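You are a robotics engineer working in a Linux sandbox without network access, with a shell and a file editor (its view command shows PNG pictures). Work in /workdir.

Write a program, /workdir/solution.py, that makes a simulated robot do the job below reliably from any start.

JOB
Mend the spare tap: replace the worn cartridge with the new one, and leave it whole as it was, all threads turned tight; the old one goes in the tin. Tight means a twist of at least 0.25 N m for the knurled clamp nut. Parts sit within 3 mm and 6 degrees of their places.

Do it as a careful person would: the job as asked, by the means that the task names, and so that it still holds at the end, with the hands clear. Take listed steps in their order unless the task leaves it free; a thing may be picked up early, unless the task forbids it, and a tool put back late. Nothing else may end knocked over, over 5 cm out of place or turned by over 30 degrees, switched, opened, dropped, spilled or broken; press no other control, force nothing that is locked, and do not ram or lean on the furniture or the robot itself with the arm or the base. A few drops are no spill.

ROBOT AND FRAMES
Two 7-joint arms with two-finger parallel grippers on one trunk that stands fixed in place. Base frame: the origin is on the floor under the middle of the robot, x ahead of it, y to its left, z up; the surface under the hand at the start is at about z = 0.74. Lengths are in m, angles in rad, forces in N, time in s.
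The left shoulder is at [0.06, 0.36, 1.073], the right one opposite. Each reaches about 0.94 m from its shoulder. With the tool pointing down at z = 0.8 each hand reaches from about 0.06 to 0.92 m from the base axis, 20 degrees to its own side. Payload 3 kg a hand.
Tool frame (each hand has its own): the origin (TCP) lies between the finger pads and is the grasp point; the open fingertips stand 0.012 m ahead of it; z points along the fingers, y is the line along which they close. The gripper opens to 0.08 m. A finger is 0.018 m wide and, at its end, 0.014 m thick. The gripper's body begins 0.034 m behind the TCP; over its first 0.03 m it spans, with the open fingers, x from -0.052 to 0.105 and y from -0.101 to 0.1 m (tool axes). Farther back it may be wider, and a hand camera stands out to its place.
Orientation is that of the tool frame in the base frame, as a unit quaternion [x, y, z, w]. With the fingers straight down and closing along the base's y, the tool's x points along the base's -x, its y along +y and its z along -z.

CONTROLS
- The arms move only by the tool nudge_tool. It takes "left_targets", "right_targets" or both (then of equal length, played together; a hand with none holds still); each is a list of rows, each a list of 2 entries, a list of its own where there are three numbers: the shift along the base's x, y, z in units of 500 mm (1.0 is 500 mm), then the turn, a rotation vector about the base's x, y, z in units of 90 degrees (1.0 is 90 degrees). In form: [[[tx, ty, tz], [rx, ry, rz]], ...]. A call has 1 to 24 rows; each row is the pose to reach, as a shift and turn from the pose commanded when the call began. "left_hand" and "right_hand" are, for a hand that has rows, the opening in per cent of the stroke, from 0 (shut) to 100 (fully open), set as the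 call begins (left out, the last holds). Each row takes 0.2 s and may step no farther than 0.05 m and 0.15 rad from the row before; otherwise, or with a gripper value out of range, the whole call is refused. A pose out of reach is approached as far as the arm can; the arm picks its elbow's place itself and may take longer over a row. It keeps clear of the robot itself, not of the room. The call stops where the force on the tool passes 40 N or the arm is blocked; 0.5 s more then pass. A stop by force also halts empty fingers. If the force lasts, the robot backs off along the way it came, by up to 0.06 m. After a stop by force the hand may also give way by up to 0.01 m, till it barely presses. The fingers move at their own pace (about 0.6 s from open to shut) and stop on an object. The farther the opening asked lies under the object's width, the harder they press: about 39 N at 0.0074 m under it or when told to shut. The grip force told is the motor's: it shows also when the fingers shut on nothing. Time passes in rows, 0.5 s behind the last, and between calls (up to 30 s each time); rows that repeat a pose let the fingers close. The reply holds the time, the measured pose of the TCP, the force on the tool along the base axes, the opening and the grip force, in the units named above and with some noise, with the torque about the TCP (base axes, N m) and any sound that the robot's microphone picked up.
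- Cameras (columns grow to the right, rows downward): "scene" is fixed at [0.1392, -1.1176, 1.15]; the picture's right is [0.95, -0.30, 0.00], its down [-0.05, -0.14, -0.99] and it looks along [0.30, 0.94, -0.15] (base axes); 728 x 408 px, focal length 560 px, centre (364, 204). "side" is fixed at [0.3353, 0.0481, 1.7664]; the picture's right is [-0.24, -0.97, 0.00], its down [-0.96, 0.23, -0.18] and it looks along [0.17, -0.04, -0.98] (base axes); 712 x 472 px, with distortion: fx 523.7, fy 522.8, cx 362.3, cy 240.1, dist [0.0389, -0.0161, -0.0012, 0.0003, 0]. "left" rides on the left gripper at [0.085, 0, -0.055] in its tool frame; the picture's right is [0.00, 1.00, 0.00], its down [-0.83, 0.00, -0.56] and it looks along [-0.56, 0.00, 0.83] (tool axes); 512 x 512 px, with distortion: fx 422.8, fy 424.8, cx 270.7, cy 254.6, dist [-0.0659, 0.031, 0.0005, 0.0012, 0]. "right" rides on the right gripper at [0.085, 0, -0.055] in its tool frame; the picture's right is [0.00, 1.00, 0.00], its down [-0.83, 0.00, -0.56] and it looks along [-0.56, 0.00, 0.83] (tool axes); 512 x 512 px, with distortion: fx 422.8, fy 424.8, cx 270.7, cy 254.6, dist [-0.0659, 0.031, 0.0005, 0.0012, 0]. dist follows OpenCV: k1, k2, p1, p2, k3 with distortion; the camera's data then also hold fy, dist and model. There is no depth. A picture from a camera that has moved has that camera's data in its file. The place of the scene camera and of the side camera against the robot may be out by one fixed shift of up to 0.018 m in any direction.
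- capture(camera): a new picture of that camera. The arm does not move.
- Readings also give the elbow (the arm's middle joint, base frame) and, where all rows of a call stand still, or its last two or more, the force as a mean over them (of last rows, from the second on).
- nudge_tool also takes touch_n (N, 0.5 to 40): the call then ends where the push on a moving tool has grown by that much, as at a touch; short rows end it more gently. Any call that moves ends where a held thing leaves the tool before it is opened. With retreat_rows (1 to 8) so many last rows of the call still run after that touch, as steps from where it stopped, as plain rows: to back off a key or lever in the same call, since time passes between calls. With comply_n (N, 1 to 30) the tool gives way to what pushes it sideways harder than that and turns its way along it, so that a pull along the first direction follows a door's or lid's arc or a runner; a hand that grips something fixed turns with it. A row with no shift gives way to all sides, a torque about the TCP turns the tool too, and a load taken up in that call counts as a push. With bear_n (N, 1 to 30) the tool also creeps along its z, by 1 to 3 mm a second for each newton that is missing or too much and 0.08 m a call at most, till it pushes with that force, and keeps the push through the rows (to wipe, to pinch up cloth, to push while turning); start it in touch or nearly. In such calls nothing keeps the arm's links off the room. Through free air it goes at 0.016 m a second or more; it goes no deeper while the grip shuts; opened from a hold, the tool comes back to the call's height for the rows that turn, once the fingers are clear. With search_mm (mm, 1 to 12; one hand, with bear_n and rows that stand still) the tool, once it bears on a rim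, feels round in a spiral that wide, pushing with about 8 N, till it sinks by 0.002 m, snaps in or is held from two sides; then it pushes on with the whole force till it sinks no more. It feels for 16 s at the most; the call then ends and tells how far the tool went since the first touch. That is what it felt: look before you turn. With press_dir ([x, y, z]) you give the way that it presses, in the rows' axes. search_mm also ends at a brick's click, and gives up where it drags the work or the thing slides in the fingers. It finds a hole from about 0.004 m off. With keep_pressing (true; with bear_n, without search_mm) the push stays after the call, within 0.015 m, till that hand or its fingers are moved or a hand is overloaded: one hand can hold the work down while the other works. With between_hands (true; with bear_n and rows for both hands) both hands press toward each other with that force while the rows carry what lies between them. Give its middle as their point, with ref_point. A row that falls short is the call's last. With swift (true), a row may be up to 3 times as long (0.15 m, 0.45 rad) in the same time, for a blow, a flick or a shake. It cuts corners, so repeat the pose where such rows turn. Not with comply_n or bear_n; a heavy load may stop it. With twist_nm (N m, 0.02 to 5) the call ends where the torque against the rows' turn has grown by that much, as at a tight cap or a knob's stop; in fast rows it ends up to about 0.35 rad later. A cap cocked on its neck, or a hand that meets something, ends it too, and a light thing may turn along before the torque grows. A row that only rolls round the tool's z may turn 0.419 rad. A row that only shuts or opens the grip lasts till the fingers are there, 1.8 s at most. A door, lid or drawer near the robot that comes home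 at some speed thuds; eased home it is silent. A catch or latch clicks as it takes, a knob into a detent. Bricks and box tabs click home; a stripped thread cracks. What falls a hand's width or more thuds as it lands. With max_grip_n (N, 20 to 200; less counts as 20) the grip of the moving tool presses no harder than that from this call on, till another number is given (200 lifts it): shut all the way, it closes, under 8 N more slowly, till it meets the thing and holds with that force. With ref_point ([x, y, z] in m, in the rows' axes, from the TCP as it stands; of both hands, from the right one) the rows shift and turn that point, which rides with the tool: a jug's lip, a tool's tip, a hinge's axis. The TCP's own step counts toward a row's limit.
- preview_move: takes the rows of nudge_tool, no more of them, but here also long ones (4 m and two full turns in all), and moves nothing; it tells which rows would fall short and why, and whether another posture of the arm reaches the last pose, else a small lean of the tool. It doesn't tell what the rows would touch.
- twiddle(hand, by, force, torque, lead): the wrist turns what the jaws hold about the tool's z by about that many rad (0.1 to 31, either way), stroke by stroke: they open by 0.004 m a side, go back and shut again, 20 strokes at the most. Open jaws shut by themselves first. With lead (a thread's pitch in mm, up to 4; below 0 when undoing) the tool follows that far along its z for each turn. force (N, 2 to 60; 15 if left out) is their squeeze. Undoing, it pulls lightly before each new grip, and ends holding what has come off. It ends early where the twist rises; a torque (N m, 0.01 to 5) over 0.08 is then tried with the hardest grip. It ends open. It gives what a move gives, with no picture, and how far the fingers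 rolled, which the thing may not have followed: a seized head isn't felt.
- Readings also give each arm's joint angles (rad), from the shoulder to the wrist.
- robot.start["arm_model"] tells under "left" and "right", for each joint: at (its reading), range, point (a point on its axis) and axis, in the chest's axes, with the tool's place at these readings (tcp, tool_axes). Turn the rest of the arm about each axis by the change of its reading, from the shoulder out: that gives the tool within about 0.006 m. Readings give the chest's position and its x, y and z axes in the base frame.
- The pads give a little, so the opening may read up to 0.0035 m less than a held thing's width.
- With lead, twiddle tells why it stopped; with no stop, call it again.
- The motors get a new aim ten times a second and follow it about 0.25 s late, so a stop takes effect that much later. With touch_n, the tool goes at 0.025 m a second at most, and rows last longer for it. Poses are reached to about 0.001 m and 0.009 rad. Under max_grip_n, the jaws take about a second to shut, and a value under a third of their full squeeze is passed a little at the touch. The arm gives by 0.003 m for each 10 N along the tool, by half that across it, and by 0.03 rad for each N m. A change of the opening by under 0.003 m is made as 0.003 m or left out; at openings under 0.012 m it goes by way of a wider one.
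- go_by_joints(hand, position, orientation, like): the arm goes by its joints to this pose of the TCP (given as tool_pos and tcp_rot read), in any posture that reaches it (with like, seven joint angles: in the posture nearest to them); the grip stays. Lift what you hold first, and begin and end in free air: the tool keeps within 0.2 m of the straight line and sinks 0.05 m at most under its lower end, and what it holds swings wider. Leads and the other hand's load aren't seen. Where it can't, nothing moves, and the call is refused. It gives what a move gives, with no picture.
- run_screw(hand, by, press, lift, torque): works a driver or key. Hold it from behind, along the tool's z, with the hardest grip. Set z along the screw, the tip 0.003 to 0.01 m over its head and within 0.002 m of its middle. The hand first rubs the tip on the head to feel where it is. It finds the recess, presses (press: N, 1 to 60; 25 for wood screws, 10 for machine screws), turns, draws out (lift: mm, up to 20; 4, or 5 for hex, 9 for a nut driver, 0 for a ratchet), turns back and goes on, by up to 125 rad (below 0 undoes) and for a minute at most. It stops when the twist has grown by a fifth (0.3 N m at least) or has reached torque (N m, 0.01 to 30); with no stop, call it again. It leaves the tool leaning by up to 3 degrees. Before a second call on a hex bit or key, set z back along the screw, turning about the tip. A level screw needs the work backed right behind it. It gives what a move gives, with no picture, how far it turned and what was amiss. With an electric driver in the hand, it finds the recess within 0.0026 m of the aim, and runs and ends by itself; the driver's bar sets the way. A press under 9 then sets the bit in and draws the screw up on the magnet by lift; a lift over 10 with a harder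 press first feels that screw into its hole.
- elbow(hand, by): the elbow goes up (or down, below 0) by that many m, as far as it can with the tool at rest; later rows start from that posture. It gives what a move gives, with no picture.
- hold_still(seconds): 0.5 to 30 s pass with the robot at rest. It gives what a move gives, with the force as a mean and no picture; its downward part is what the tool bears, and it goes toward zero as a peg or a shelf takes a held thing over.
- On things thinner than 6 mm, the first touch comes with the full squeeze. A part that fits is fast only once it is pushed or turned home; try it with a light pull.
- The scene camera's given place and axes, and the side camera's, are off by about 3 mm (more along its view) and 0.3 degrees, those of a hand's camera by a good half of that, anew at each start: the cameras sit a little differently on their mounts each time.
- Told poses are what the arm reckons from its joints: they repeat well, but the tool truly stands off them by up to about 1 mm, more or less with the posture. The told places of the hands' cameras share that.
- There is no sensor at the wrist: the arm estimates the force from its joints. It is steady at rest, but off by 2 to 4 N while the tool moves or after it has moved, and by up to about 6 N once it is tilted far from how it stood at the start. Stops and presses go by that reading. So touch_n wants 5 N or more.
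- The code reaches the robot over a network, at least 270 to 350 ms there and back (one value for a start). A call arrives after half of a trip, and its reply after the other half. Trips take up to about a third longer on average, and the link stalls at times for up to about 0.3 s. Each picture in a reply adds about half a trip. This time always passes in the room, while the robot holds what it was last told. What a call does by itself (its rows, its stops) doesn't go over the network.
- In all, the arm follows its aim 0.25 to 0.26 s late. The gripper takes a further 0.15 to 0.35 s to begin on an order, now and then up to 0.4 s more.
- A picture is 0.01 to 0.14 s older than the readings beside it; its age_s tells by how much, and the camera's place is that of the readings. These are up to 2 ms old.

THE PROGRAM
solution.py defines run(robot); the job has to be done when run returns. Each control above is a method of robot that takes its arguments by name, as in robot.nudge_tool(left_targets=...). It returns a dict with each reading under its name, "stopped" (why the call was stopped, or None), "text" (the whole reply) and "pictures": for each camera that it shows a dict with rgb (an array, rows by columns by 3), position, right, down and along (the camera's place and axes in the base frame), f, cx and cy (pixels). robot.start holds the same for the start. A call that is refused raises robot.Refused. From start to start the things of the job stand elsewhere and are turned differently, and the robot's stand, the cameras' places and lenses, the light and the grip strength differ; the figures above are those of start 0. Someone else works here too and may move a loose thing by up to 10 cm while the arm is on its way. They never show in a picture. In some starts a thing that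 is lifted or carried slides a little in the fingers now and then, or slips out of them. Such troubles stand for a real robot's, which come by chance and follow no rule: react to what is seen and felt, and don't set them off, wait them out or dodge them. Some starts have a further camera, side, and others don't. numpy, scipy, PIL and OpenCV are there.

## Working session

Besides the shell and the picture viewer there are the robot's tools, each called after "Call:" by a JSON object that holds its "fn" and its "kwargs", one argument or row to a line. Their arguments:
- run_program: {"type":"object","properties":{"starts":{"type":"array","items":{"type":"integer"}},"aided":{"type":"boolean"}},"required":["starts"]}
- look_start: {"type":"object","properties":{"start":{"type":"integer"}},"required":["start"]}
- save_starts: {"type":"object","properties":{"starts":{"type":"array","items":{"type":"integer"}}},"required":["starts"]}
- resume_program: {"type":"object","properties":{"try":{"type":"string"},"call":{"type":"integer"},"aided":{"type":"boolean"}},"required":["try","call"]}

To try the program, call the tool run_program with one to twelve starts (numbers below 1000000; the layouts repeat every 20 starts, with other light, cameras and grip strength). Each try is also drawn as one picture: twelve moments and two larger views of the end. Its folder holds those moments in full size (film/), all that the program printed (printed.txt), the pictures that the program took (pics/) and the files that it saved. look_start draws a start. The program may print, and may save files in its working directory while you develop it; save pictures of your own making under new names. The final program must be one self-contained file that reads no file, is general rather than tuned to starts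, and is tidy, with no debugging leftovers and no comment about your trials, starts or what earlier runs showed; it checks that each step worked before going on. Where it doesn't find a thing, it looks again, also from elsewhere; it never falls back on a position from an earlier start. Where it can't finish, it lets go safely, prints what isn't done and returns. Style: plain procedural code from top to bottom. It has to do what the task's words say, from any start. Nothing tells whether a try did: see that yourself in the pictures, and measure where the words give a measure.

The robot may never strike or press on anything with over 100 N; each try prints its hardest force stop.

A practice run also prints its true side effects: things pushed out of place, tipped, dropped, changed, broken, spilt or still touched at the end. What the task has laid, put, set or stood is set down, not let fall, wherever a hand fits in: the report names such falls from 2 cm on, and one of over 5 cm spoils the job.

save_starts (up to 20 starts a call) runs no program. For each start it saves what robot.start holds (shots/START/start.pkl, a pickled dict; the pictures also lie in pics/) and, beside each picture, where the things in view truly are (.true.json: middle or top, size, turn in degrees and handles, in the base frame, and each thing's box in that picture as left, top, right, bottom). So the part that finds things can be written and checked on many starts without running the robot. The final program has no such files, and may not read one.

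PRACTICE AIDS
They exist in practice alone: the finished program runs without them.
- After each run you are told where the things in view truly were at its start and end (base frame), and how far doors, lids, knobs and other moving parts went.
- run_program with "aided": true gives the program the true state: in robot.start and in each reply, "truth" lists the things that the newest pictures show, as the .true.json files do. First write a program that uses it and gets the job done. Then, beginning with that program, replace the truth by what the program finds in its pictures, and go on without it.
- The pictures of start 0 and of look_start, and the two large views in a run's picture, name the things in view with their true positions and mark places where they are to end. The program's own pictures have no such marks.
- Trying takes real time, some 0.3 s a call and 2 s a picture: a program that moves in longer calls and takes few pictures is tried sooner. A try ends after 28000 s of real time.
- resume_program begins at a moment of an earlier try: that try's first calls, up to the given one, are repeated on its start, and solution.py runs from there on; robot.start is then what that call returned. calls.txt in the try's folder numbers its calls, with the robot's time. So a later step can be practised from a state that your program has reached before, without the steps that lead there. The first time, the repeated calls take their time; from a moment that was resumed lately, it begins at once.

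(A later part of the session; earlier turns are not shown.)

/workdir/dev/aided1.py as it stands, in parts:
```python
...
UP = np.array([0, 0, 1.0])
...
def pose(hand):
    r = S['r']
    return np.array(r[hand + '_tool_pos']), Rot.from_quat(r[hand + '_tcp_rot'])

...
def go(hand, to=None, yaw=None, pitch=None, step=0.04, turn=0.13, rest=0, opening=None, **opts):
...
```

Call:
{"fn": "run_program", "kwargs": {
  "starts": [1,2,3],
  "aided": true
}}

```text
start 1: the program ran to its end; ended at 363 s after 206 calls; force stops 0; side effects: none; picture: runs/013_start1/film.png
truly, at the start (base frame, m): new cartridge middle [0.664, 0.03, 0.776], turned 111.0 degrees; dome cover middle [0.583, -0.05, 0.842], turned -90.0 degrees; spare tap lever middle [0.55, -0.05, 0.876], turned -90.0 degrees; scrap tray top [0.514, 0.106, 0.744], turned -175.0 degrees; swivel spout middle [0.531, 0.232, 0.825], turned -90.0 degrees; filter housing middle [0.673, 0.24, 0.798], turned -90.0 degrees; centring ring middle [0.433, 0.244, 0.746], turned -90.0 degrees; spout holder middle [0.548, 0.232, 0.751], turned -90.0 degrees; tin middle [0.514, 0.106, 0.753], turned -175.0 degrees; filter housing middle [0.673, 0.33, 0.798], turned -90.0 degrees; centring ring middle [0.433, 0.322, 0.746], turned -90.0 degrees; brown pizza box lid flap middle [0.735, -0.381, 0.741], turned to 0.0 degrees (shut 90.0, open 0.0); brown pizza box left lid wing middle [0.628, -0.49, 0.741], turned to 0.0 degrees (shut 90.0, open 0.0); centring ring middle [0.433, 0.4, 0.746], turned -90.0 degrees; filter housing middle [0.673, 0.42, 0.798], turned -90.0 degrees
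truly, at the end (base frame, m): new cartridge middle [0.583, -0.05, 0.841], turned 111.0 degrees; dome cover middle [0.583, -0.05, 0.842], turned -90.0 degrees; spare tap lever middle [0.55, -0.05, 0.876], turned -90.0 degrees; worn cartridge middle [0.514, 0.105, 0.78], turned -49.0 degrees; scrap tray top [0.514, 0.106, 0.744], turned -175.0 degrees; centring ring middle [0.433, 0.4, 0.746], turned -90.0 degrees; centring ring middle [0.433, 0.322, 0.746], turned -90.0 degrees; swivel spout middle [0.531, 0.232, 0.825], turned -90.0 degrees; housing seal middle [0.433, 0.501, 0.743], turned -90.0 degrees; centring ring middle [0.433, 0.244, 0.746], turned -90.0 degrees; filter base middle [0.553, 0.46, 0.763], turned -90.0 degrees; housing seal middle [0.433, 0.588, 0.743], turned -90.0 degrees; filter housing middle [0.673, 0.42, 0.798], turned -90.0 degrees; spout holder middle [0.548, 0.232, 0.751], turned -90.0 degrees; filter housing middle [0.673, 0.33, 0.798], turned -90.0 degrees; brown pizza box left lid wing middle [0.628, -0.49, 0.741], turned to 0.0 degrees (shut 90.0, open 0.0)
truly, parts that move: brown pizza box lid flap turns from 90 (shut) to 0 (open) degrees: 0 at the start, 0 to 0 on the way, 0 at the end; brown pizza box left lid wing turns from 90 (shut) to 0 (open) degrees: 0 at the start, 0 to 0 on the way, 0 at the end; brown pizza box lid turns from 90 (shut) to 0 (open) degrees: 0 at the start, 0 to 0 on the way, 0 at the end
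 -0.0501  0.878 ] err [0. 0. 0.] [ 0.1 -0.1  1.1] F [0.8, -0.2, -0.5] Tz -0.09 w 0.0578 g 0.0 j7 0.663
leave r t=357.1 [ 0.5826 -0.0502  0.9395] err [-0.4 -0.2 -0.5] [ 0.1 -0.2  1.1] F [1.3, 1.2, -2.8] Tz 0.1 w 0.0578 g 0.0 j7 0.625
up r t=359.3 [ 0.5828 -0.0504  1.0202] err [-0.2 -0.4  0.2] [ 0.1 -0.2  1.1] F [0.2, -0.2, -2.0] Tz -0.02 w 0.0578 g 0.1 j7 0.585
away r t=362.5 [ 0.3601 -0.3995  1.0792] err [ 0.1  0.5 -0.8] [ 0.3 -0.3  1.1] F [0.5, 1.0, -0.7] Tz 0.02 w 0.0578 g 0.1 j7 -0.122
DONE
.............................................................................................................................................................................................................................................................................................................................................................................................................................................................................................................................................................................................................................................................................................................................................................................................................................................................................................................................................................................................................................................................................................................................................................................................................................................................................................................................................................................................................................................................................................................................................................................................................................................................................................................................................................................................................................................................................................................................................................................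...................................................................................................

start 2: the program ran to its end; ended at 339 s after 209 calls; force stops 0; side effects: none; picture: runs/013_start2/film.png
truly, at the start (base frame, m): new cartridge middle [0.535, 0.18, 0.776], turned 178.0 degrees; dome cover middle [0.483, 0.05, 0.842], turned -90.0 degrees; spare tap lever middle [0.45, 0.05, 0.876], turned -90.0 degrees; scrap tray top [0.548, -0.085, 0.744], turned -90.0 degrees; swivel spout middle [0.431, 0.332, 0.825], turned -90.0 degrees; filter housing middle [0.573, 0.34, 0.798], turned -90.0 degrees; filter housing middle [0.573, 0.43, 0.798], turned -90.0 degrees; spout holder middle [0.448, 0.332, 0.751], turned -90.0 degrees; tin middle [0.548, -0.085, 0.753], turned -90.0 degrees; brown pizza box lid flap middle [0.635, -0.281, 0.741], turned to 0.0 degrees (shut 90.0, open 0.0); centring ring middle [0.333, 0.344, 0.746], turned -90.0 degrees; brown pizza box left lid wing middle [0.528, -0.39, 0.741], turned to 0.0 degrees (shut 90.0, open 0.0); filter housing middle [0.573, 0.52, 0.798], turned -90.0 degrees; centring ring middle [0.333, 0.422, 0.746], turned -90.0 degrees; brown pizza box lid middle [0.635, -0.393, 0.741], turned to 0.0 degrees (shut 90.0, open 0.0); centring ring middle [0.333, 0.5, 0.746], turned -90.0 degrees
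truly, at the end (base frame, m): new cartridge middle [0.483, 0.05, 0.841], turned 177.0 degrees; dome cover middle [0.483, 0.05, 0.842], turned -90.0 degrees; spare tap lever middle [0.45, 0.05, 0.876], turned -91.0 degrees; worn cartridge middle [0.548, -0.085, 0.78], turned -98.0 degrees; scrap tray top [0.548, -0.085, 0.744], turned -90.0 degrees; swivel spout middle [0.431, 0.332, 0.825], turned -90.0 degrees; centring ring middle [0.333, 0.422, 0.746], turned -90.0 degrees; centring ring middle [0.333, 0.344, 0.746], turned -90.0 degrees; filter housing middle [0.573, 0.43, 0.798], turned -90.0 degrees; centring ring middle [0.333, 0.5, 0.746], turned -90.0 degrees; filter housing middle [0.573, 0.34, 0.798], turned -90.0 degrees; spout holder middle [0.448, 0.332, 0.751], turned -90.0 degrees; filter housing middle [0.573, 0.52, 0.798], turned -90.0 degrees; filter base middle [0.453, 0.56, 0.763], turned -90.0 degrees; brown pizza box left lid wing middle [0.528, -0.39, 0.741], turned to 0.0 degrees (shut 90.0, open 0.0); brown pizza box left back ear middle [0.519, -0.51, 0.741], turned to 0.0 degrees (shut 90.0, open 0.0)
truly, parts that move: brown pizza box lid flap turns from 90 (shut) to 0 (open) degrees: 0 at the start, 0 to 0 on the way, 0 at the end; brown pizza box left lid wing turns from 90 (shut) to 0 (open) degrees: 0 at the start, 0 to 0 on the way, 0 at the end; brown pizza box lid turns from 90 (shut) to 0 (open) degrees: 0 at the start, 0 to 0 on the way, 0 at the end; brown pizza box right lid wing turns from 90 (shut) to 0 (open) degrees: 0 at the start, 0 to 0 on the way, 0 at the end; brown pizza box left back ear turns from 90 (shut) to 0 (open) degrees: 0 at the start, 0 to 0 on the way, 0 at the end; brown pizza box left side turns from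 90 (shut) to 0 (open) degrees: 0 at the start, 0 to 0 on the way, 0 at the end; brown pizza box back wall turns from 90 (shut) to 0 (open) degrees: -0 at the start, -0 to -0 on the way, -0 at the end
33.2 [0.4839 0.0502 0.8775] err [0. 0. 0.] [-0.1 -0.2  1. ] F [-0.1, -2.0, 1.8] Tz 0.11 w 0.0578 g 0.1 j7 1.021
leave l t=334.4 [0.4835 0.05   0.9392] err [ 0.5  0.  -0.8] [-0.1 -0.2  1. ] F [0.8, -1.5, 0.7] Tz 0.11 w 0.0578 g 0.2 j7 0.873
up l t=336.3 [0.4824 0.0497 1.0198] err [-0.6 -0.3 -0.2] [-0.1 -0.2  1. ] F [0.8, -1.7, 0.2] Tz -0.02 w 0.0578 g 0.0 j7 0.621
away l t=339.1 [0.3596 0.4001 1.0804] err [-0.4  0.1  0.4] [-0.5 -0.5  0.9] F [0.0, -1.3, 1.5] Tz 0.11 w 0.0578 g 0.1 j7 -0.353
DONE
....................................................................................................................................................................................................................................................................................................................................................................................................................................................................................................................................................................................................................................................................................................................................................................................................................................................................................................................................................................................................................................................................................................................................................................................................................................................................................................................................................................................................................................................................................................................................................................................................................................................................................................................................................................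............................................................................................................................................................................................................................................................................................................

start 3: the program ran to its end; ended at 340 s after 206 calls; force stops 0; side effects: none; picture: runs/013_start3/film.png
truly, at the start (base frame, m): new cartridge middle [0.541, 0.123, 0.776], turned 71.0 degrees; dome cover middle [0.483, 0.0, 0.842], turned -90.0 degrees; spare tap lever middle [0.45, 0.0, 0.876], turned -90.0 degrees; scrap tray top [0.548, -0.135, 0.744], turned -90.0 degrees; filter housing middle [0.573, 0.29, 0.798], turned -90.0 degrees; filter housing middle [0.573, 0.38, 0.798], turned -90.0 degrees; swivel spout middle [0.431, 0.282, 0.825], turned -90.0 degrees; tin middle [0.548, -0.135, 0.753], turned -90.0 degrees; brown pizza box lid flap middle [0.635, -0.331, 0.741], turned to 0.0 degrees (shut 90.0, open 0.0); leaflet middle [0.792, -0.005, 0.873], turned -98.0 degrees; brown pizza box left lid wing middle [0.528, -0.44, 0.741], turned to 0.0 degrees (shut 90.0, open 0.0); leaflet middle [0.767, 0.51, 0.873], turned -90.0 degrees; brown pizza box lid middle [0.635, -0.443, 0.741], turned to 0.0 degrees (shut 90.0, open 0.0); brown pizza box right lid wing middle [0.742, -0.44, 0.741], turned to 0.0 degrees (shut 90.0, open 0.0)
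truly, at the end (base frame, m): new cartridge middle [0.483, 0.001, 0.841], turned 70.0 degrees; dome cover middle [0.483, 0.0, 0.842], turned -91.0 degrees; spare tap lever middle [0.45, 0.0, 0.873], turned -89.0 degrees; worn cartridge middle [0.548, -0.134, 0.78], turned -31.0 degrees; scrap tray top [0.548, -0.135, 0.744], turned -90.0 degrees; swivel spout middle [0.431, 0.282, 0.825], turned -90.0 degrees; centring ring middle [0.333, 0.45, 0.746], turned -90.0 degrees; centring ring middle [0.333, 0.294, 0.746], turned -90.0 degrees; filter base middle [0.453, 0.51, 0.763], turned -90.0 degrees; filter housing middle [0.573, 0.29, 0.798], turned -90.0 degrees; spout holder middle [0.448, 0.282, 0.751], turned -90.0 degrees; brown pizza box left lid wing middle [0.528, -0.44, 0.741], turned to 0.0 degrees (shut 90.0, open 0.0); brown pizza box left back ear middle [0.519, -0.56, 0.741], turned to 0.0 degrees (shut 90.0, open 0.0); brown pizza box lid middle [0.635, -0.443, 0.741], turned to 0.0 degrees (shut 90.0, open 0.0); brown pizza box lid flap middle [0.635, -0.331, 0.741], turned to 0.0 degrees (shut 90.0, open 0.0)
truly, parts that move: brown pizza box lid flap turns from 90 (shut) to 0 (open) degrees: 0 at the start, 0 to 0 on the way, 0 at the end; brown pizza box left lid wing turns from 90 (shut) to 0 (open) degrees: 0 at the start, 0 to 0 on the way, 0 at the end; brown pizza box lid turns from 90 (shut) to 0 (open) degrees: 0 at the start, 0 to 0 on the way, 0 at the end; brown pizza box right lid wing turns from 90 (shut) to 0 (open) degrees: 0 at the start, 0 to 0 on the way, 0 at the end; brown pizza box left back ear turns from 90 (shut) to 0 (open) degrees: 0 at the start, 0 to 0 on the way, 0 at the end
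rr [-0.4 -0.2 -0.2] [0.  0.1 0.5] F [-0.4, -0.6, -0.8] Tz -0.08 w 0.0578 g 0.0 j7 0.826
   !! heard: pop
leave r t=333.7 [ 0.4833 -0.0004  0.9403] err [ 0.3 -0.4  0.3] [0.  0.1 0.5] F [-1.3, -1.4, -0.2] Tz -0.08 w 0.0578 g 0.1 j7 0.771
up r t=335.6 [ 0.4827 -0.0002  1.0206] err [-0.3 -0.2  0.6] [0.  0.1 0.3] F [0.5, -1.1, -1.7] Tz -0.2 w 0.0578 g 0.1 j7 0.724
away r t=339.4 [ 0.3604 -0.3998  1.0796] err [ 0.4  0.2 -0.4] [ 0.1 -0.   0.5] F [-0.2, -1.1, 0.3] Tz -0.21 w 0.0578 g 0.1 j7 -0.07
DONE
.............................................................................................................................................................................................................................................................................................................................................................................................................................................................................................................................................................................................................................................................................................................................................................................................................................................................................................................................................................................................................................................................................................................................................................................................................................................................................................................................................................................................................................................................................................................................................................................................................................................................................................................................................................................................................................................................................................................................................................................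...................................................................................................
```

```bash
cd /workdir; for d in runs/013*; do echo $d; grep -E "(!!|STOP|DONE|^park|^pick|Error)" $d/printed.txt | cut -c1-220; done
```

```text
runs/013_start1
   !! heard: pop
park lever [ 0.019 -0.032 -0.11  -0.04 ]
   !! heard: pop
park dome [ 0.017  0.804 -0.03  -0.12 ]
park nut [ 0.016  0.184 -0.16   0.06 ]
pick new [0.664 0.03  0.74 ] 0.014 -0.04
pick nut [0.423 0.01  0.74 ] 0.025 0.18
   !! stopped in row 17 (right hand): the torque grew by the amount asked; the commanded pose is now the measured one
pick dome [ 0.553 -0.17   0.74 ] 0.023 0.8
   !! heard: snap
pick lever [ 0.4729799  -0.09015168  0.74      ] 0.025 -0.03
   !! heard: snap
DONE
runs/013_start2
   !! heard: pop
park lever [ 0.019 -0.153 -0.11   0.01 ]
   !! heard: pop
park dome [ 0.018  0.056 -0.1   -0.1  ]
park nut [ 0.018 -0.266 -0.08   0.11 ]
pick new [0.535 0.18  0.74 ] 0.023 -1.15
pick nut [0.403 0.16  0.74 ] 0.024 -0.27
   !! stopped in row 18 (left hand): the torque grew by the amount asked; the commanded pose is now the measured one
pick dome [ 0.382 -0.05   0.74 ] 0.025 0.05
   !! heard: snap
pick lever [0.37259372 0.05983766 0.74      ] 0.025 -0.16
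   !! MOVED spare tap lever [0.34, 0.065, 0.753] -99.0 -> [0.313, 0.111, 0.753] -93.0 0
pick lever [0.34595477 0.10927291 0.74      ] 0.025 -0.05
   !! heard: snap
DONE
runs/013_start3
   !! heard: pop
park lever [ 0.019 -0.091 -0.11   0.01 ]
   !! heard: pop
park dome [ 0.018  0.033 -0.09  -0.11 ]
park nut [ 0.017  0.004 -0.09   0.12 ]
pick new [0.541 0.123 0.74 ] 0.015 0.18
pick nut [0.393 0.12  0.74 ] 0.025 0.0
   !! stopped in row 18 (right hand): the torque grew by the amount asked; the commanded pose is now the measured one
pick dome [ 0.393 -0.11   0.74 ] 0.025 0.03
   !! heard: snap
pick lever [0.37287443 0.01012386 0.74      ] 0.025 -0.09
   !! heard: snap
   !! heard: pop
DONE
```

```bash
cd /workdir && ls && cat dev/aided1.py
```

```text
dev
mont.py
pics
runs
shots
solution.py
start0
summ.py
import numpy as np, cv2, pickle
from scipy.spatial.transform import Rotation as Rot
np.set_printoptions(suppress=True)
UP = np.array([0, 0, 1.0])
DOWN = Rot.from_quat([0, 1, 0, 0])
SIDE = {'left': -1, 'right': 1}
TABLE = 0.74
S = {'aim': {}, 'yaw': {}, 'pitch': {}, 'n': 0, 'truth': {}, 'log': []}
NAMES = {'lever': 'spare tap lever', 'dome': 'dome cover', 'nut': 'knurled clamp nut', 'worn': 'worn cartridge', 'new': 'new cartridge', 'tin': 'tin'}
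PART = {'lever': dict(r=0.018, h=0.026, seat=0.123, grip=0.015, w=0.036), 'dome': dict(r=0.0285, h=0.037, seat=0.083, grip=0.025, w=0.057),
        'nut': dict(r=0.0245, h=0.025, seat=0.087, grip=0.020, w=0.049), 'worn': dict(r=0.0175, h=0.072, seat=0.065, grip=0.066, w=0.0095),
        'new': dict(r=0.0175, h=0.072, seat=0.065, grip=0.066, w=0.0095)}
class Stop(Exception): pass

def pose(hand):
    r = S['r']
    return np.array(r[hand + '_tool_pos']), Rot.from_quat(r[hand + '_tcp_rot'])

def facing(yaw, pitch=0.0):
    return Rot.from_euler('yz', [-pitch, yaw]) * DOWN

def show(tag, hand):
    r = S['r']; p, q = pose(hand)
    e = (q * DOWN.inv()).as_euler('xyz', degrees=True)
    print(tag, hand[0], 't=%.1f' % r['time_s'], np.round(p, 4), 'err', np.round(1000 * (p - S['aim'][hand][0]), 1), np.round(e, 1), 'F', r[hand + '_force'], 'Tz', r[hand + '_ft_torque'][2], 'w', r[hand + '_grip_width'], 'g', r[hand + '_grasp_force'], 'j7', r[hand + '_joint angles'][6])
    extra = [l for l in r['text'].split('\n') if not l.startswith(('left_', 'right_', 'time_s', 'chest')) and 'joints allow' not in l and 'as was asked' not in l]
    if extra: print('   !!', ' | '.join(extra))

def play(hand, poses, opening=None, tag='', **opts):
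    p0, r0 = S['aim'][hand]
    rows = [[((p - p0) / 0.5).tolist(), ((r * r0.inv()).as_rotvec() / (np.pi / 2)).tolist()] for p, r in poses]
    if opening is not None:
        opts[hand + '_hand'] = float(np.clip(opening / 0.08 * 100, 0, 100))
    S['r'] = S['robot'].nudge_tool(**{hand + '_targets': rows}, **opts)
    why = S['r']['stopped']
    p, r = pose(hand)
    if not why:
        S['aim'][hand] = poses[-1]
    elif "row's line" in why:
        d = poses[-1][0] - p0
        k = np.clip((p - p0) @ d / max(d @ d, 1e-12), 0, 1)
        S['aim'][hand] = (p0 + k * d, poses[int(k * (len(poses) - 1))][1])
    else:
        S['aim'][hand] = (p, r)
    show(tag, hand)
    return why

def go(hand, to=None, yaw=None, pitch=None, step=0.04, turn=0.13, rest=0, opening=None, **opts):
    p0 = S['aim'][hand][0]; y0 = S['yaw'][hand]; t0 = S['pitch'][hand]
    to = p0 if to is None else np.array(to, float)
    yaw = y0 if yaw is None else yaw
    pitch = t0 if pitch is None else pitch
    n = max(1, int(np.ceil(max(np.linalg.norm(to - p0) / step, np.hypot(yaw - y0, pitch - t0) / turn))))
    ks = [min(1, (i + 1) / n) for i in range(n + rest)]
    for i in range(0, len(ks), 24):
        why = play(hand, [(p0 + k * (to - p0), facing(y0 + k * (yaw - y0), t0 + k * (pitch - t0))) for k in ks[i:i + 24]], opening, **opts)
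        e = (S['aim'][hand][1] * DOWN.inv()).as_euler('xyz')
        near = y0 + np.mean(ks[i:i + 24]) * (yaw - y0)
        S['yaw'][hand] = near + (e[2] - near + np.pi) % (2 * np.pi) - np.pi
        S['pitch'][hand] = -e[1] if (pitch or t0) else 0.0
        if why: return why

def look(hand, tag):
    r = S['robot'].capture(camera=hand)
    for t in r['truth']: S['truth'][t['name']] = t
    pic = r['pictures'][hand]
    S['n'] += 1
    pickle.dump(dict(pic=pic, truth=r['truth'], hand=hand, tag=tag, pos=S['r'][hand + '_tool_pos'], rot=S['r'][hand + '_tcp_rot'], w=S['r'][hand + '_grip_width']), open('v%03d_%s.pkl' % (S['n'], tag), 'wb'))
    for t in r['truth']:
        old = S.setdefault('seen', {}).get(t['name'])
        if t['name'] in NAMES.values():
            if old and t['name'] != NAMES.get(S.get('held')) and np.linalg.norm(np.subtract(old['centre'], t['centre'])) > 0.006:
                print('   !! MOVED', t['name'], old['centre'], old['yaw'], '->', t['centre'], t['yaw'], t['tilt'])
            S['seen'][t['name']] = t

def true(name):
    t = S['truth'][NAMES[name]]
    p = np.array([*t['centre'][:2], t['foot_top_z'][0]]); yaw = np.radians(t['yaw'] + 90)
    if name == 'lever': p[:2] += 0.033 * np.array([np.cos(yaw), np.sin(yaw)])
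    return p, yaw, t['tilt']

def inhand(hand, name):
    look(hand, 'held_' + name)
    p, yaw, tilt = true(name)
    d = S['aim'][hand][1].inv().apply(p - pose(hand)[0]) - [0, 0, PART[name]['grip']]
    print('   %s INHAND' % ('!!' if tilt > 1 or np.abs(d).max() > 0.002 else ''), name, np.round(d * 1000, 1), 'tilt', tilt, 'yaw', round(np.degrees(yaw - S['yaw'][hand])))
    return p

def obstacles(skip=None):
    T = S['tap']; o = [(T[0], T[1], 0.029, 0.89 if S['stage'] < 1 else 0.877), (T[0], T[1], 0.066, 0.752)]
    o += [(T[0] + d, T[1], 0.012, 0.825) for d in np.arange(0.03, 0.14, 0.01)]
    o += [(T[0] - 0.053 + d, T[1] + 0.282, 0.012, 0.905) for d in (-0.03, 0, 0.03)] + [(T[0] + 0.09, T[1] + 0.29, 0.028, 0.857), (T[0] - 0.15, T[1] + 0.294, 0.025, 0.755)]
    for n in NAMES:
        if n == skip or NAMES[n] not in S['truth']: continue
        p, yaw, _ = true(n)
        if n == 'tin': o.append((p[0], p[1], 0.065, 0.766)); o.append((p[0], p[1], 0.02, 0.816 if skip != 'worn' else 0.766))
        elif np.linalg.norm(p[:2] - T[:2]) > 0.03:
            o.append((p[0], p[1], PART[n]['r'], TABLE + PART[n]['h']))
            if n == 'lever': o += [(p[0] - d * np.cos(yaw), p[1] - d * np.sin(yaw), 0.01, TABLE + 0.025) for d in (0.03, 0.055, 0.08)]
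    return np.array(o)

def clearance(o, p, yaw, opening):
    d = (o[:, :2] - p[:2]) @ np.array([[np.cos(yaw), -np.sin(yaw)], [np.sin(yaw), np.cos(yaw)]])
    best = 1
    for x0, x1, y, z in [(-0.011, 0.011, opening / 2 + 0.026, -0.012), (-0.035, 0.035, 0.102, 0.034), (-0.107, 0.054, 0.03, 0.034)]:
        flat = np.hypot(np.maximum(0, np.maximum(x0 - d[:, 0], d[:, 0] - x1)), np.maximum(0, np.abs(d[:, 1]) - y)) - o[:, 2]
        best = min(best, np.maximum(flat, p[2] + z - o[:, 3]).min())
    return best

def azimuth(hand, p): return np.arctan2(p[1] + SIDE[hand] * 0.36, p[0] - 0.06)
def reach(hand, p): return np.hypot(p[1] + SIDE[hand] * 0.36, p[0] - 0.06)
def yaws(hand, p): return azimuth(hand, p) + SIDE[hand] * np.radians(np.arange(-55, 181, 10))
def best_yaw(hand, p, opening, skip, only=None):
    o = obstacles(skip)
    c = [(min(clearance(o, p, y, opening), 0.025) - 0.002 * abs(y), y) for y in (yaws(hand, p) if only is None else only)]
    return max(c)

def away(hand):
    go(hand, [*S['aim'][hand][0][:2], max(S['aim'][hand][0][2], 1.02)], tag='up')
    go(hand, [0.36, -SIDE[hand] * 0.40, 1.08], 0, 0, tag='away')

def use(hand):
    if S.get('active') not in (None, hand): away(S['active'])
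    S['active'] = hand

def held(hand, name):
    if S['r'][hand + '_grip_width'] < PART[name]['w'] - 0.005:
        print('   !! LOST', name)
        S['held'] = None
        S['robot'].hold_still(seconds=2)
        r = S['robot'].capture(camera='scene')
        print([t for t in r['truth'] if t['name'] == NAMES[name]])
        raise Stop('lost ' + name)

def carry(hand, name, to, yaw):
    z = max(0.915 + PART[name]['grip'], 0.93)
    go(hand, [*S['aim'][hand][0][:2], z], step=0.03, tag='lift'); held(hand, name)
    inhand(hand, name)
    go(hand, [*to[:2], z], yaw, step=0.03, tag='carry'); held(hand, name)

def set_down(hand, name, at, yaw):
    carry(hand, name, at, yaw)
    inhand(hand, name)
    if name == 'worn':
        now = true('tin')[0]
        if np.linalg.norm(now[:2] - at[:2]) > 0.01:
            at = np.array([*now[:2], at[2]]); carry(hand, name, at, yaw)
    go(hand, at + UP * (PART[name]['grip'] + 0.015), step=0.03, tag='lower'); held(hand, name)
    go(hand, at + UP * (PART[name]['grip'] - 0.005), step=0.003, touch_n=7, tag='set')
    inhand(hand, name)
    go(hand, opening=PART[name]['w'] + 0.022, tag='open'); S['held'] = None
    go(hand, at + UP * 0.19, tag='leave')
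    look(hand, 'laid_' + name)

def park(hand, name):
    T = S['tap']; o = obstacles(name); best = []
    for dx in np.arange(-0.19, 0.1, 0.01):
        for dy in np.arange(-0.2, 0.2, 0.01):
            p = T + [dx, dy, PART[name]['grip']]
            gap = (np.linalg.norm(o[:, :2] - p[:2], axis=1) - o[:, 2]).min() - PART[name]['r']
            if gap < 0.025 or reach(hand, p) > 0.7: continue
            ys = yaws(hand, p)[::2]
            if name == 'lever':
                ys = [y for y in ys if all((np.linalg.norm(o[:, :2] - p[:2] + d * np.array([np.cos(y), np.sin(y)]), axis=1) - o[:, 2]).min() > 0.03 for d in (0.04, 0.08))]
                if not ys: continue
            c, y = best_yaw(hand, p, PART[name]['w'] + 0.022, name, ys)
            best.append((c - 0.05 * np.hypot(dx, dy), y, dx, dy))
    c, y, dx, dy = max(best)
    print('park', name, np.round([c, y, dx, dy], 3))
    set_down(hand, name, T + [dx, dy, 0], y)

def take_off(hand, name):
    T = S['tap']; P = PART[name]; at = T + UP * (P['seat'] + P['grip'])
    go(hand, T + UP * 0.19, 0.0, opening=P['w'] + 0.022, tag='over')
    look(hand, 'tap_' + name)
    go(hand, at, step=0.025, rest=1, tag='down')
    S['held'] = name
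    if name == 'nut':
        y0 = azimuth(hand, T) + SIDE[hand] * np.radians(60) - 2.0
        for i in range(9):
            go(hand, yaw=y0, turn=0.38, tag='back')
            go(hand, opening=0, tag='shut')
            go(hand, S['aim'][hand][0] + UP * 0.00095, y0 + 4.0, turn=0.38, tag='undo')
            if i >= 3:
                p = S['aim'][hand][0]
                go(hand, p + UP * 0.004, step=0.002, rest=2, tag='pull')
                if pose(hand)[0][2] > p[2] + 0.0025: break
                go(hand, p, tag='ease')
            go(hand, opening=P['w'] + 0.012, tag='open')
    else:
        go(hand, opening=0, tag='shut')
        inhand(hand, name)
    go(hand, S['aim'][hand][0] + UP * 0.04, step=0.005, tag='draw'); held(hand, name)

def pick(hand, name):
    P = PART[name]; opening = max(P['w'] + 0.022, 0.04)
    for i in range(5):
        p, pyaw, tilt = true(name)
        at = p + UP * P['grip']
        only = None
        if name == 'lever':
            only = [y for y in pyaw + np.pi * np.arange(-3, 4) if -1.05 < SIDE[hand] * (y - azimuth(hand, p)) < 3.2]
        c, y = best_yaw(hand, at, opening, name, only)
        print('pick', name, p, round(c, 3), round(y, 2))
        go(hand, [*S['aim'][hand][0][:2], max(0.94, S['aim'][hand][0][2])], tag='up')
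        go(hand, [*p[:2], 0.94], y, opening=opening, tag='over')
        look(hand, 'high_' + name)
        if np.linalg.norm(true(name)[0] - p) > 0.004: continue
        go(hand, p + UP * (P['h'] + 0.03), step=0.03, tag='low')
        look(hand, 'low_' + name)
        if np.linalg.norm(true(name)[0] - p) > 0.004: continue
        go(hand, at, step=0.015, rest=1, tag='down')
        look(hand, 'at_' + name)
        if np.linalg.norm(true(name)[0] - p) > 0.004: continue
        go(hand, opening=0, tag='shut'); S['held'] = name
        held(hand, name)
        return y - pyaw
    raise Stop('pick')

def put_on(hand, name, yaw):
    T = S['tap']; P = PART[name]; at = T + UP * (P['seat'] + P['grip'])
    carry(hand, name, T, yaw)
    top = TABLE + (0.098 if name == 'new' else 0.137)
    go(hand, [*T[:2], top + 0.008 + P['grip']], step=0.02, rest=1, tag='above'); held(hand, name)
    inhand(hand, name)
    for i in range(4):
        go(hand, [*S['aim'][hand][0][:2], at[2] - 0.003], step=0.004, touch_n=10, tag='onto')
        if pose(hand)[0][2] < at[2] + (0.007 if name == 'nut' else 0.003): break
        go(hand, pose(hand)[0] - UP * 0.004, step=0.002, rest=1, tag='coax')
    else: raise Stop('stuck ' + name)
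    inhand(hand, name)
    if name in ('dome', 'lever'):
        go(hand, pose(hand)[0] - UP * 0.0105, step=0.002, rest=2, tag='press')
        go(hand, pose(hand)[0], tag='ease')
    if name == 'nut':
        go(hand, pose(hand)[0] - UP * 0.0015, tag='bear')
        for i in range(9):
            why = go(hand, S['aim'][hand][0] - UP * 0.00095, yaw - 4.0, turn=0.2, twist_nm=0.55, tag='screw')
            if why: break
            go(hand, opening=P['w'] + 0.012, tag='open')
            go(hand, yaw=yaw, turn=0.38, tag='back')
            go(hand, opening=0, tag='shut')
        for i in range(2): go(hand, yaw=S['yaw'][hand] - 0.04, turn=0.02, rest=3, tag='tight')
    go(hand, opening=P['w'] + 0.022, tag='open'); S['held'] = None
    go(hand, T + UP * 0.2, tag='leave')
    look(hand, 'on_' + name)

def job():
    for h in SIDE:
        go(h, [0.40, -SIDE[h] * 0.19, 1.10], SIDE[h] * 0.6, tag='survey')
        look(h, 'survey')
    S['tap'] = T = np.array([*true('dome')[0][:2], TABLE]); S['stage'] = 0
    main = 'left' if T[1] > 0.025 else 'right'
    other = 'left' if main == 'right' else 'right'
    away(main)
    for h in (other, main):
        use(h)
        for k in ((-1, 1, 3) if h == other else (-1, 1, 3)):
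            go(h, T + UP * 0.27, azimuth(h, T) + SIDE[h] * np.radians(5 + 57 * k), turn=0.13 if k < 0 else 0.38, rest=1, tag='cal')
            look(h, 'cal')
        go(h, yaw=0, turn=0.38, tag='back')
    for name in ('lever', 'dome', 'nut'):
        take_off(main, name); S['stage'] += 1
        park(main, name)
    tin = true('tin')[0]
    h = main if reach(main, tin) < 0.72 else other
    use(h); take_off(h, 'worn')
    tin = true('tin')[0] + UP * 0.004
    set_down(h, 'worn', tin, best_yaw(h, tin + UP * 0.066, 0.035, 'worn')[1])
    h = main if reach(main, true('new')[0]) < 0.72 else other
    use(h); pick(h, 'new'); put_on(h, 'new', S['yaw'][h])
    use(main)
    pick(main, 'nut'); put_on(main, 'nut', azimuth(main, T) + SIDE[main] * np.radians(60) + 2.0)
    pick(main, 'dome'); put_on(main, 'dome', 0.0)
    d = pick(main, 'lever'); put_on(main, 'lever', 0.0 if np.cos(d) > 0 else SIDE[main] * np.pi)
    away(main)

def run(robot):
    S['robot'] = robot; S['r'] = robot.start
    for t in robot.start['truth']: S['truth'][t['name']] = t
    for h in SIDE:
        S['aim'][h] = pose(h); S['yaw'][h] = 0.0; S['pitch'][h] = 0.0
    try:
        job()
        print('DONE')
    except Stop as e:
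        print('STOP', e)
    print('.' * 2000)
```

```bash
cd /workdir && tail -c 6000 runs/013_start3/printed.txt | head -c 4000; echo; ls runs runs/013_start3 | head -100
```

```text
 0.4827 -0.0002  0.9396] err [-0.3 -0.2 -0.4] [ 0.   0.  27.7] F [-0.8, 0.1, 0.4] Tz -0.03 w 0.071 g 0.1 j7 0.297
over r t=284.7 [ 0.3928 -0.1109  0.9393] err [-0.2 -0.9 -0.7] [ 0.2 -0.   2.6] F [-0.1, 0.2, -0.1] Tz -0.11 w 0.079 g 0.1 j7 0.52
low r t=287.0 [ 0.393  -0.1101  0.8069] err [ 0.  -0.1 -0.1] [0.2 0.1 2.6] F [-1.7, -1.1, -0.7] Tz 0.06 w 0.079 g 0.1 j7 0.75
down r t=289.2 [ 0.3923 -0.11    0.7648] err [-0.7  0.  -0.2] [0.2 0.1 2.6] F [-0.3, -1.5, -1.9] Tz -0.03 w 0.079 g 0.0 j7 0.834
shut r t=291.7 [ 0.3924 -0.1101  0.7648] err [-0.6 -0.1 -0.2] [0.2 0.1 2.6] F [-0.2, -1.5, -1.9] Tz -0.03 w 0.0564 g 28.3 j7 0.834
lift r t=293.7 [ 0.3925 -0.1103  0.9403] err [-0.5 -0.3  0.3] [0.2 0.1 2.6] F [-0.4, -1.2, 0.0] Tz -0.14 w 0.0564 g 28.0 j7 0.513
    INHAND dome [-0.5  0.3  0.3] tilt 0 yaw -1
carry r t=296.1 [ 0.483  -0.0003  0.9395] err [ 0.  -0.3 -0.5] [ 0.1 -0.   1. ] F [-1.6, -1.5, 0.9] Tz -0.18 w 0.0564 g 28.4 j7 0.766
above r t=297.5 [ 0.483  -0.0001  0.9104] err [ 0.  -0.1  0.4] [ 0.2 -0.   0.9] F [-1.8, 0.8, -0.8] Tz 0.01 w 0.0564 g 28.0 j7 0.792
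    INHAND dome [-1.   0.1  0.4] tilt 0 yaw 0
onto r t=302.5 [0.4824 0.0002 0.8493] err [-0.6  0.2  0. ] [ 0.2 -0.   0.5] F [-0.2, 1.0, 0.2] Tz 0.06 w 0.0564 g 27.8 j7 0.855
    INHAND dome [-0.6 -0.2  0.3] tilt 0 yaw -1
press r t=305.4 [0.482  0.0001 0.848 ] err [-0.4 -0.1  9.2] [ 0.2 -0.2  0.5] F [-7.1, -4.8, 20.1] Tz 0.03 w 0.0564 g 28.1 j7 0.86
   !! heard: snap
ease r t=306.4 [0.482  0.0001 0.8481] err [0.  0.  0.1] [ 0.2 -0.2  0.5] F [-1.0, 0.7, 0.0] Tz 0.05 w 0.0564 g 28.2 j7 0.859
open r t=308.0 [0.4821 0.0001 0.8481] err [0.1 0.  0.1] [ 0.2 -0.2  0.5] F [0.7, -0.6, -0.6] Tz -0.07 w 0.0794 g 0.1 j7 0.859
leave r t=309.3 [ 0.4824 -0.0005  0.9394] err [-0.6 -0.5 -0.6] [ 0.2 -0.2  0.5] F [-1.3, -1.1, 0.8] Tz -0.28 w 0.0794 g 0.1 j7 0.773
pick lever [0.37287443 0.01012386 0.74      ] 0.025 -0.09
up r t=310.8 [ 0.4825 -0.0003  0.9393] err [-0.5 -0.3 -0.7] [ 0.2 -0.2  0.5] F [-1.5, -0.7, 1.3] Tz -0.27 w 0.0794 g 0.1 j7 0.775
over r t=312.2 [0.372  0.01   0.9395] err [-0.9 -0.1 -0.5] [ 0.3  0.  -4.4] F [-0.4, 0.0, -0.2] Tz 0.0 w 0.0576 g 0.1 j7 0.944
low r t=314.5 [0.3725 0.0105 0.796 ] err [-0.4  0.4  0. ] [ 0.2  0.  -4.2] F [-1.3, -0.5, 1.0] Tz 0.0 w 0.0576 g 0.0 j7 1.185
down r t=316.5 [0.3727 0.0099 0.7544] err [-0.2 -0.2 -0.6] [ 0.2 -0.1 -4.4] F [-0.4, -0.3, -0.6] Tz 0.15 w 0.0576 g 0.1 j7 1.239
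shut r t=318.9 [0.3727 0.0099 0.7544] err [-0.2 -0.2 -0.6] [ 0.2 -0.1 -4.4] F [-0.4, -1.0, -0.2] Tz 0.12 w 0.0358 g 28.4 j7 1.239
lift r t=320.8 [0.3728 0.0098 0.9297] err [-0.1 -0.3 -0.3] [ 0.1  0.  -4.4] F [-1.0, -0.4, -1.8] Tz -0.22 w 0.0358 g 28.0 j7 0.96
    INHAND lever [-0.   0.3 -0.3] tilt 0 yaw 0
carry r t=322.9 [0.4823 0.0001 0.9294] err [-0.7  0.1 -0.6] [-0.  -0.1  0.5] F [1.6, -1.5, -1.6] Tz 0.0 w 0.0358 g 27.6 j7 0.784
above r t=324.5 [ 0.4827 -0.0004  0.8998] err [-0.3 -0.4 -0.2] [-0.  -0.1  0.5] F [-1.3, -0.4, -0.6] Tz -0.18 w 0.0358 g 28.2 j7 0.81
    INHAND lever [-0.3 -0.2 -0.2] tilt 0 yaw -1
onto r t=327.1 [0.4831 0.0003 0.879 ] err [0.1 0.3 4. ] [ 0.1 -0.2  0.5] F [-3.7, 0.3, 6.5] Tz -0.07 w 0.0358 g 27.8 j7 0.827
    INHAND lever [0.1 0.7 0. ] tilt 0 yaw 0
press r t=329.7 [0.4827 0.0001 0.878 ] err [-0.4 -0.2  9.5] [-0.  -0.3  0.5] F [-9.3, -7.8, 20.0] Tz -0.08 w 0.0358 g 28.0 j7 0.833
   !! heard: snap
ease r t=330.8 [0.4827 0.0001 0.878 ] err [0. 0. 0.] [-0.  -0.3  0.5] F [1.1, 0.0, -1.8] Tz -0.05 w 0.0358 g 28.3 j7 0.833
open r t=332.4 [ 0.4823 -0.0001  0.8778] err [-0.4 -0.2 -0.2] [0.  0.1 0.5] F [-0.4, -0.6, -0.8] Tz -0.08 w 0.0578 g 0.0 j7 0.826
   !! heard: pop
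leave r t=333.7 [ 0.4833 -0.0004  0.9403] err [ 0.3 -0.4  0.3] [0.  0.1 0.5] F [-1.3, -1.4, -0.2] Tz -0.08 w 0.0578 g 0.1 j7 0.771
up r t=335.6 [ 0.4827 -0.0002  1.0206] err [-0.3 -0.2  0.6] [0.  0.1 0.3] F [0.5, -1.1, -1.7] Tz -0.2 w 0.0578 g 0.1 j7 0.724
away r t=339.4 [ 0.3604 -0.3998  1.0796] err [ 0.4  0.2 -0.4] [ 0.1 -0.   0.5] F [-0.2, -1.1, 0.3] Tz -0.21 w 0.0578 g 0.1 j7 -0.07
DONE
.
runs:
002_start0
003_start0
004_start0
005_start0
006_start0
007_start0
008_start0
009_start0
010_start0
011_start0
012_start1
012_start2
012_start3
013_start1
013_start2
013_start3

runs/013_start3:
calls.txt
film
film.png
pics
printed.txt
solution.py
v001_survey.pkl
v002_survey.pkl
v003_cal.pkl
v004_cal.pkl
v005_cal.pkl
v006_cal.pkl
v007_cal.pkl
v008_cal.pkl
v009_tap_lever.pkl
v010_held_lever.pkl
v011_held_lever.pkl
v012_held_lever.pkl
v013_held_lever.pkl
v014_laid_lever.pkl
v015_tap_dome.pkl
v016_held_dome.pkl
v017_held_dome.pkl
v018_held_dome.pkl
v019_held_dome.pkl
v020_laid_dome.pkl
v021_tap_nut.pkl
v022_held_nut.pkl
v023_held_nut.pkl
v024_held_nut.pkl
v025_laid_nut.pkl
v026_tap_worn.pkl
v027_held_worn.pkl
v028_held_worn.pkl
v029_held_worn.pkl
v030_held_worn.pkl
v031_laid_worn.pkl
v032_high_new.pkl
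v033_low_new.pkl
v034_at_new.pkl
v035_held_new.pkl
v036_held_new.pkl
v037_held_new.pkl
v038_on_new.pkl
v039_high_nut.pkl
v040_low_nut.pkl
v041_at_nut.pkl
v042_held_nut.pkl
v043_held_nut.pkl
v044_held_nut.pkl
v045_on_nut.pkl
v046_high_dome.pkl
v047_low_dome.pkl
v048_at_dome.pkl
v049_held_dome.pkl
v050_held_dome.pkl
v051_held_dome.pkl
v052_on_dome.pkl
v053_high_lever.pkl
v054_low_lever.pkl
v055_at_lever.pkl
v056_held_lever.pkl
v057_held_lever.pkl
v058_held_lever.pkl
v059_on_lever.pkl
```

```bash
cd /workdir && python3 - <<'E'
s=open('dev/aided1.py').read()
s=s.replace("""        go(hand, pose(hand)[0], tag='ease')
    if name == 'nut':""","""        go(hand, pose(hand)[0] - UP * 0.002, tag='ease')
    if name == 'nut':""")
open('dev/aided1.py','w').write(s)
open('solution.py','w').write(s)
E
grep -c "pose(hand)\[0\] - UP \* 0.002, tag='ease'" solution.py
```

```text
1
```

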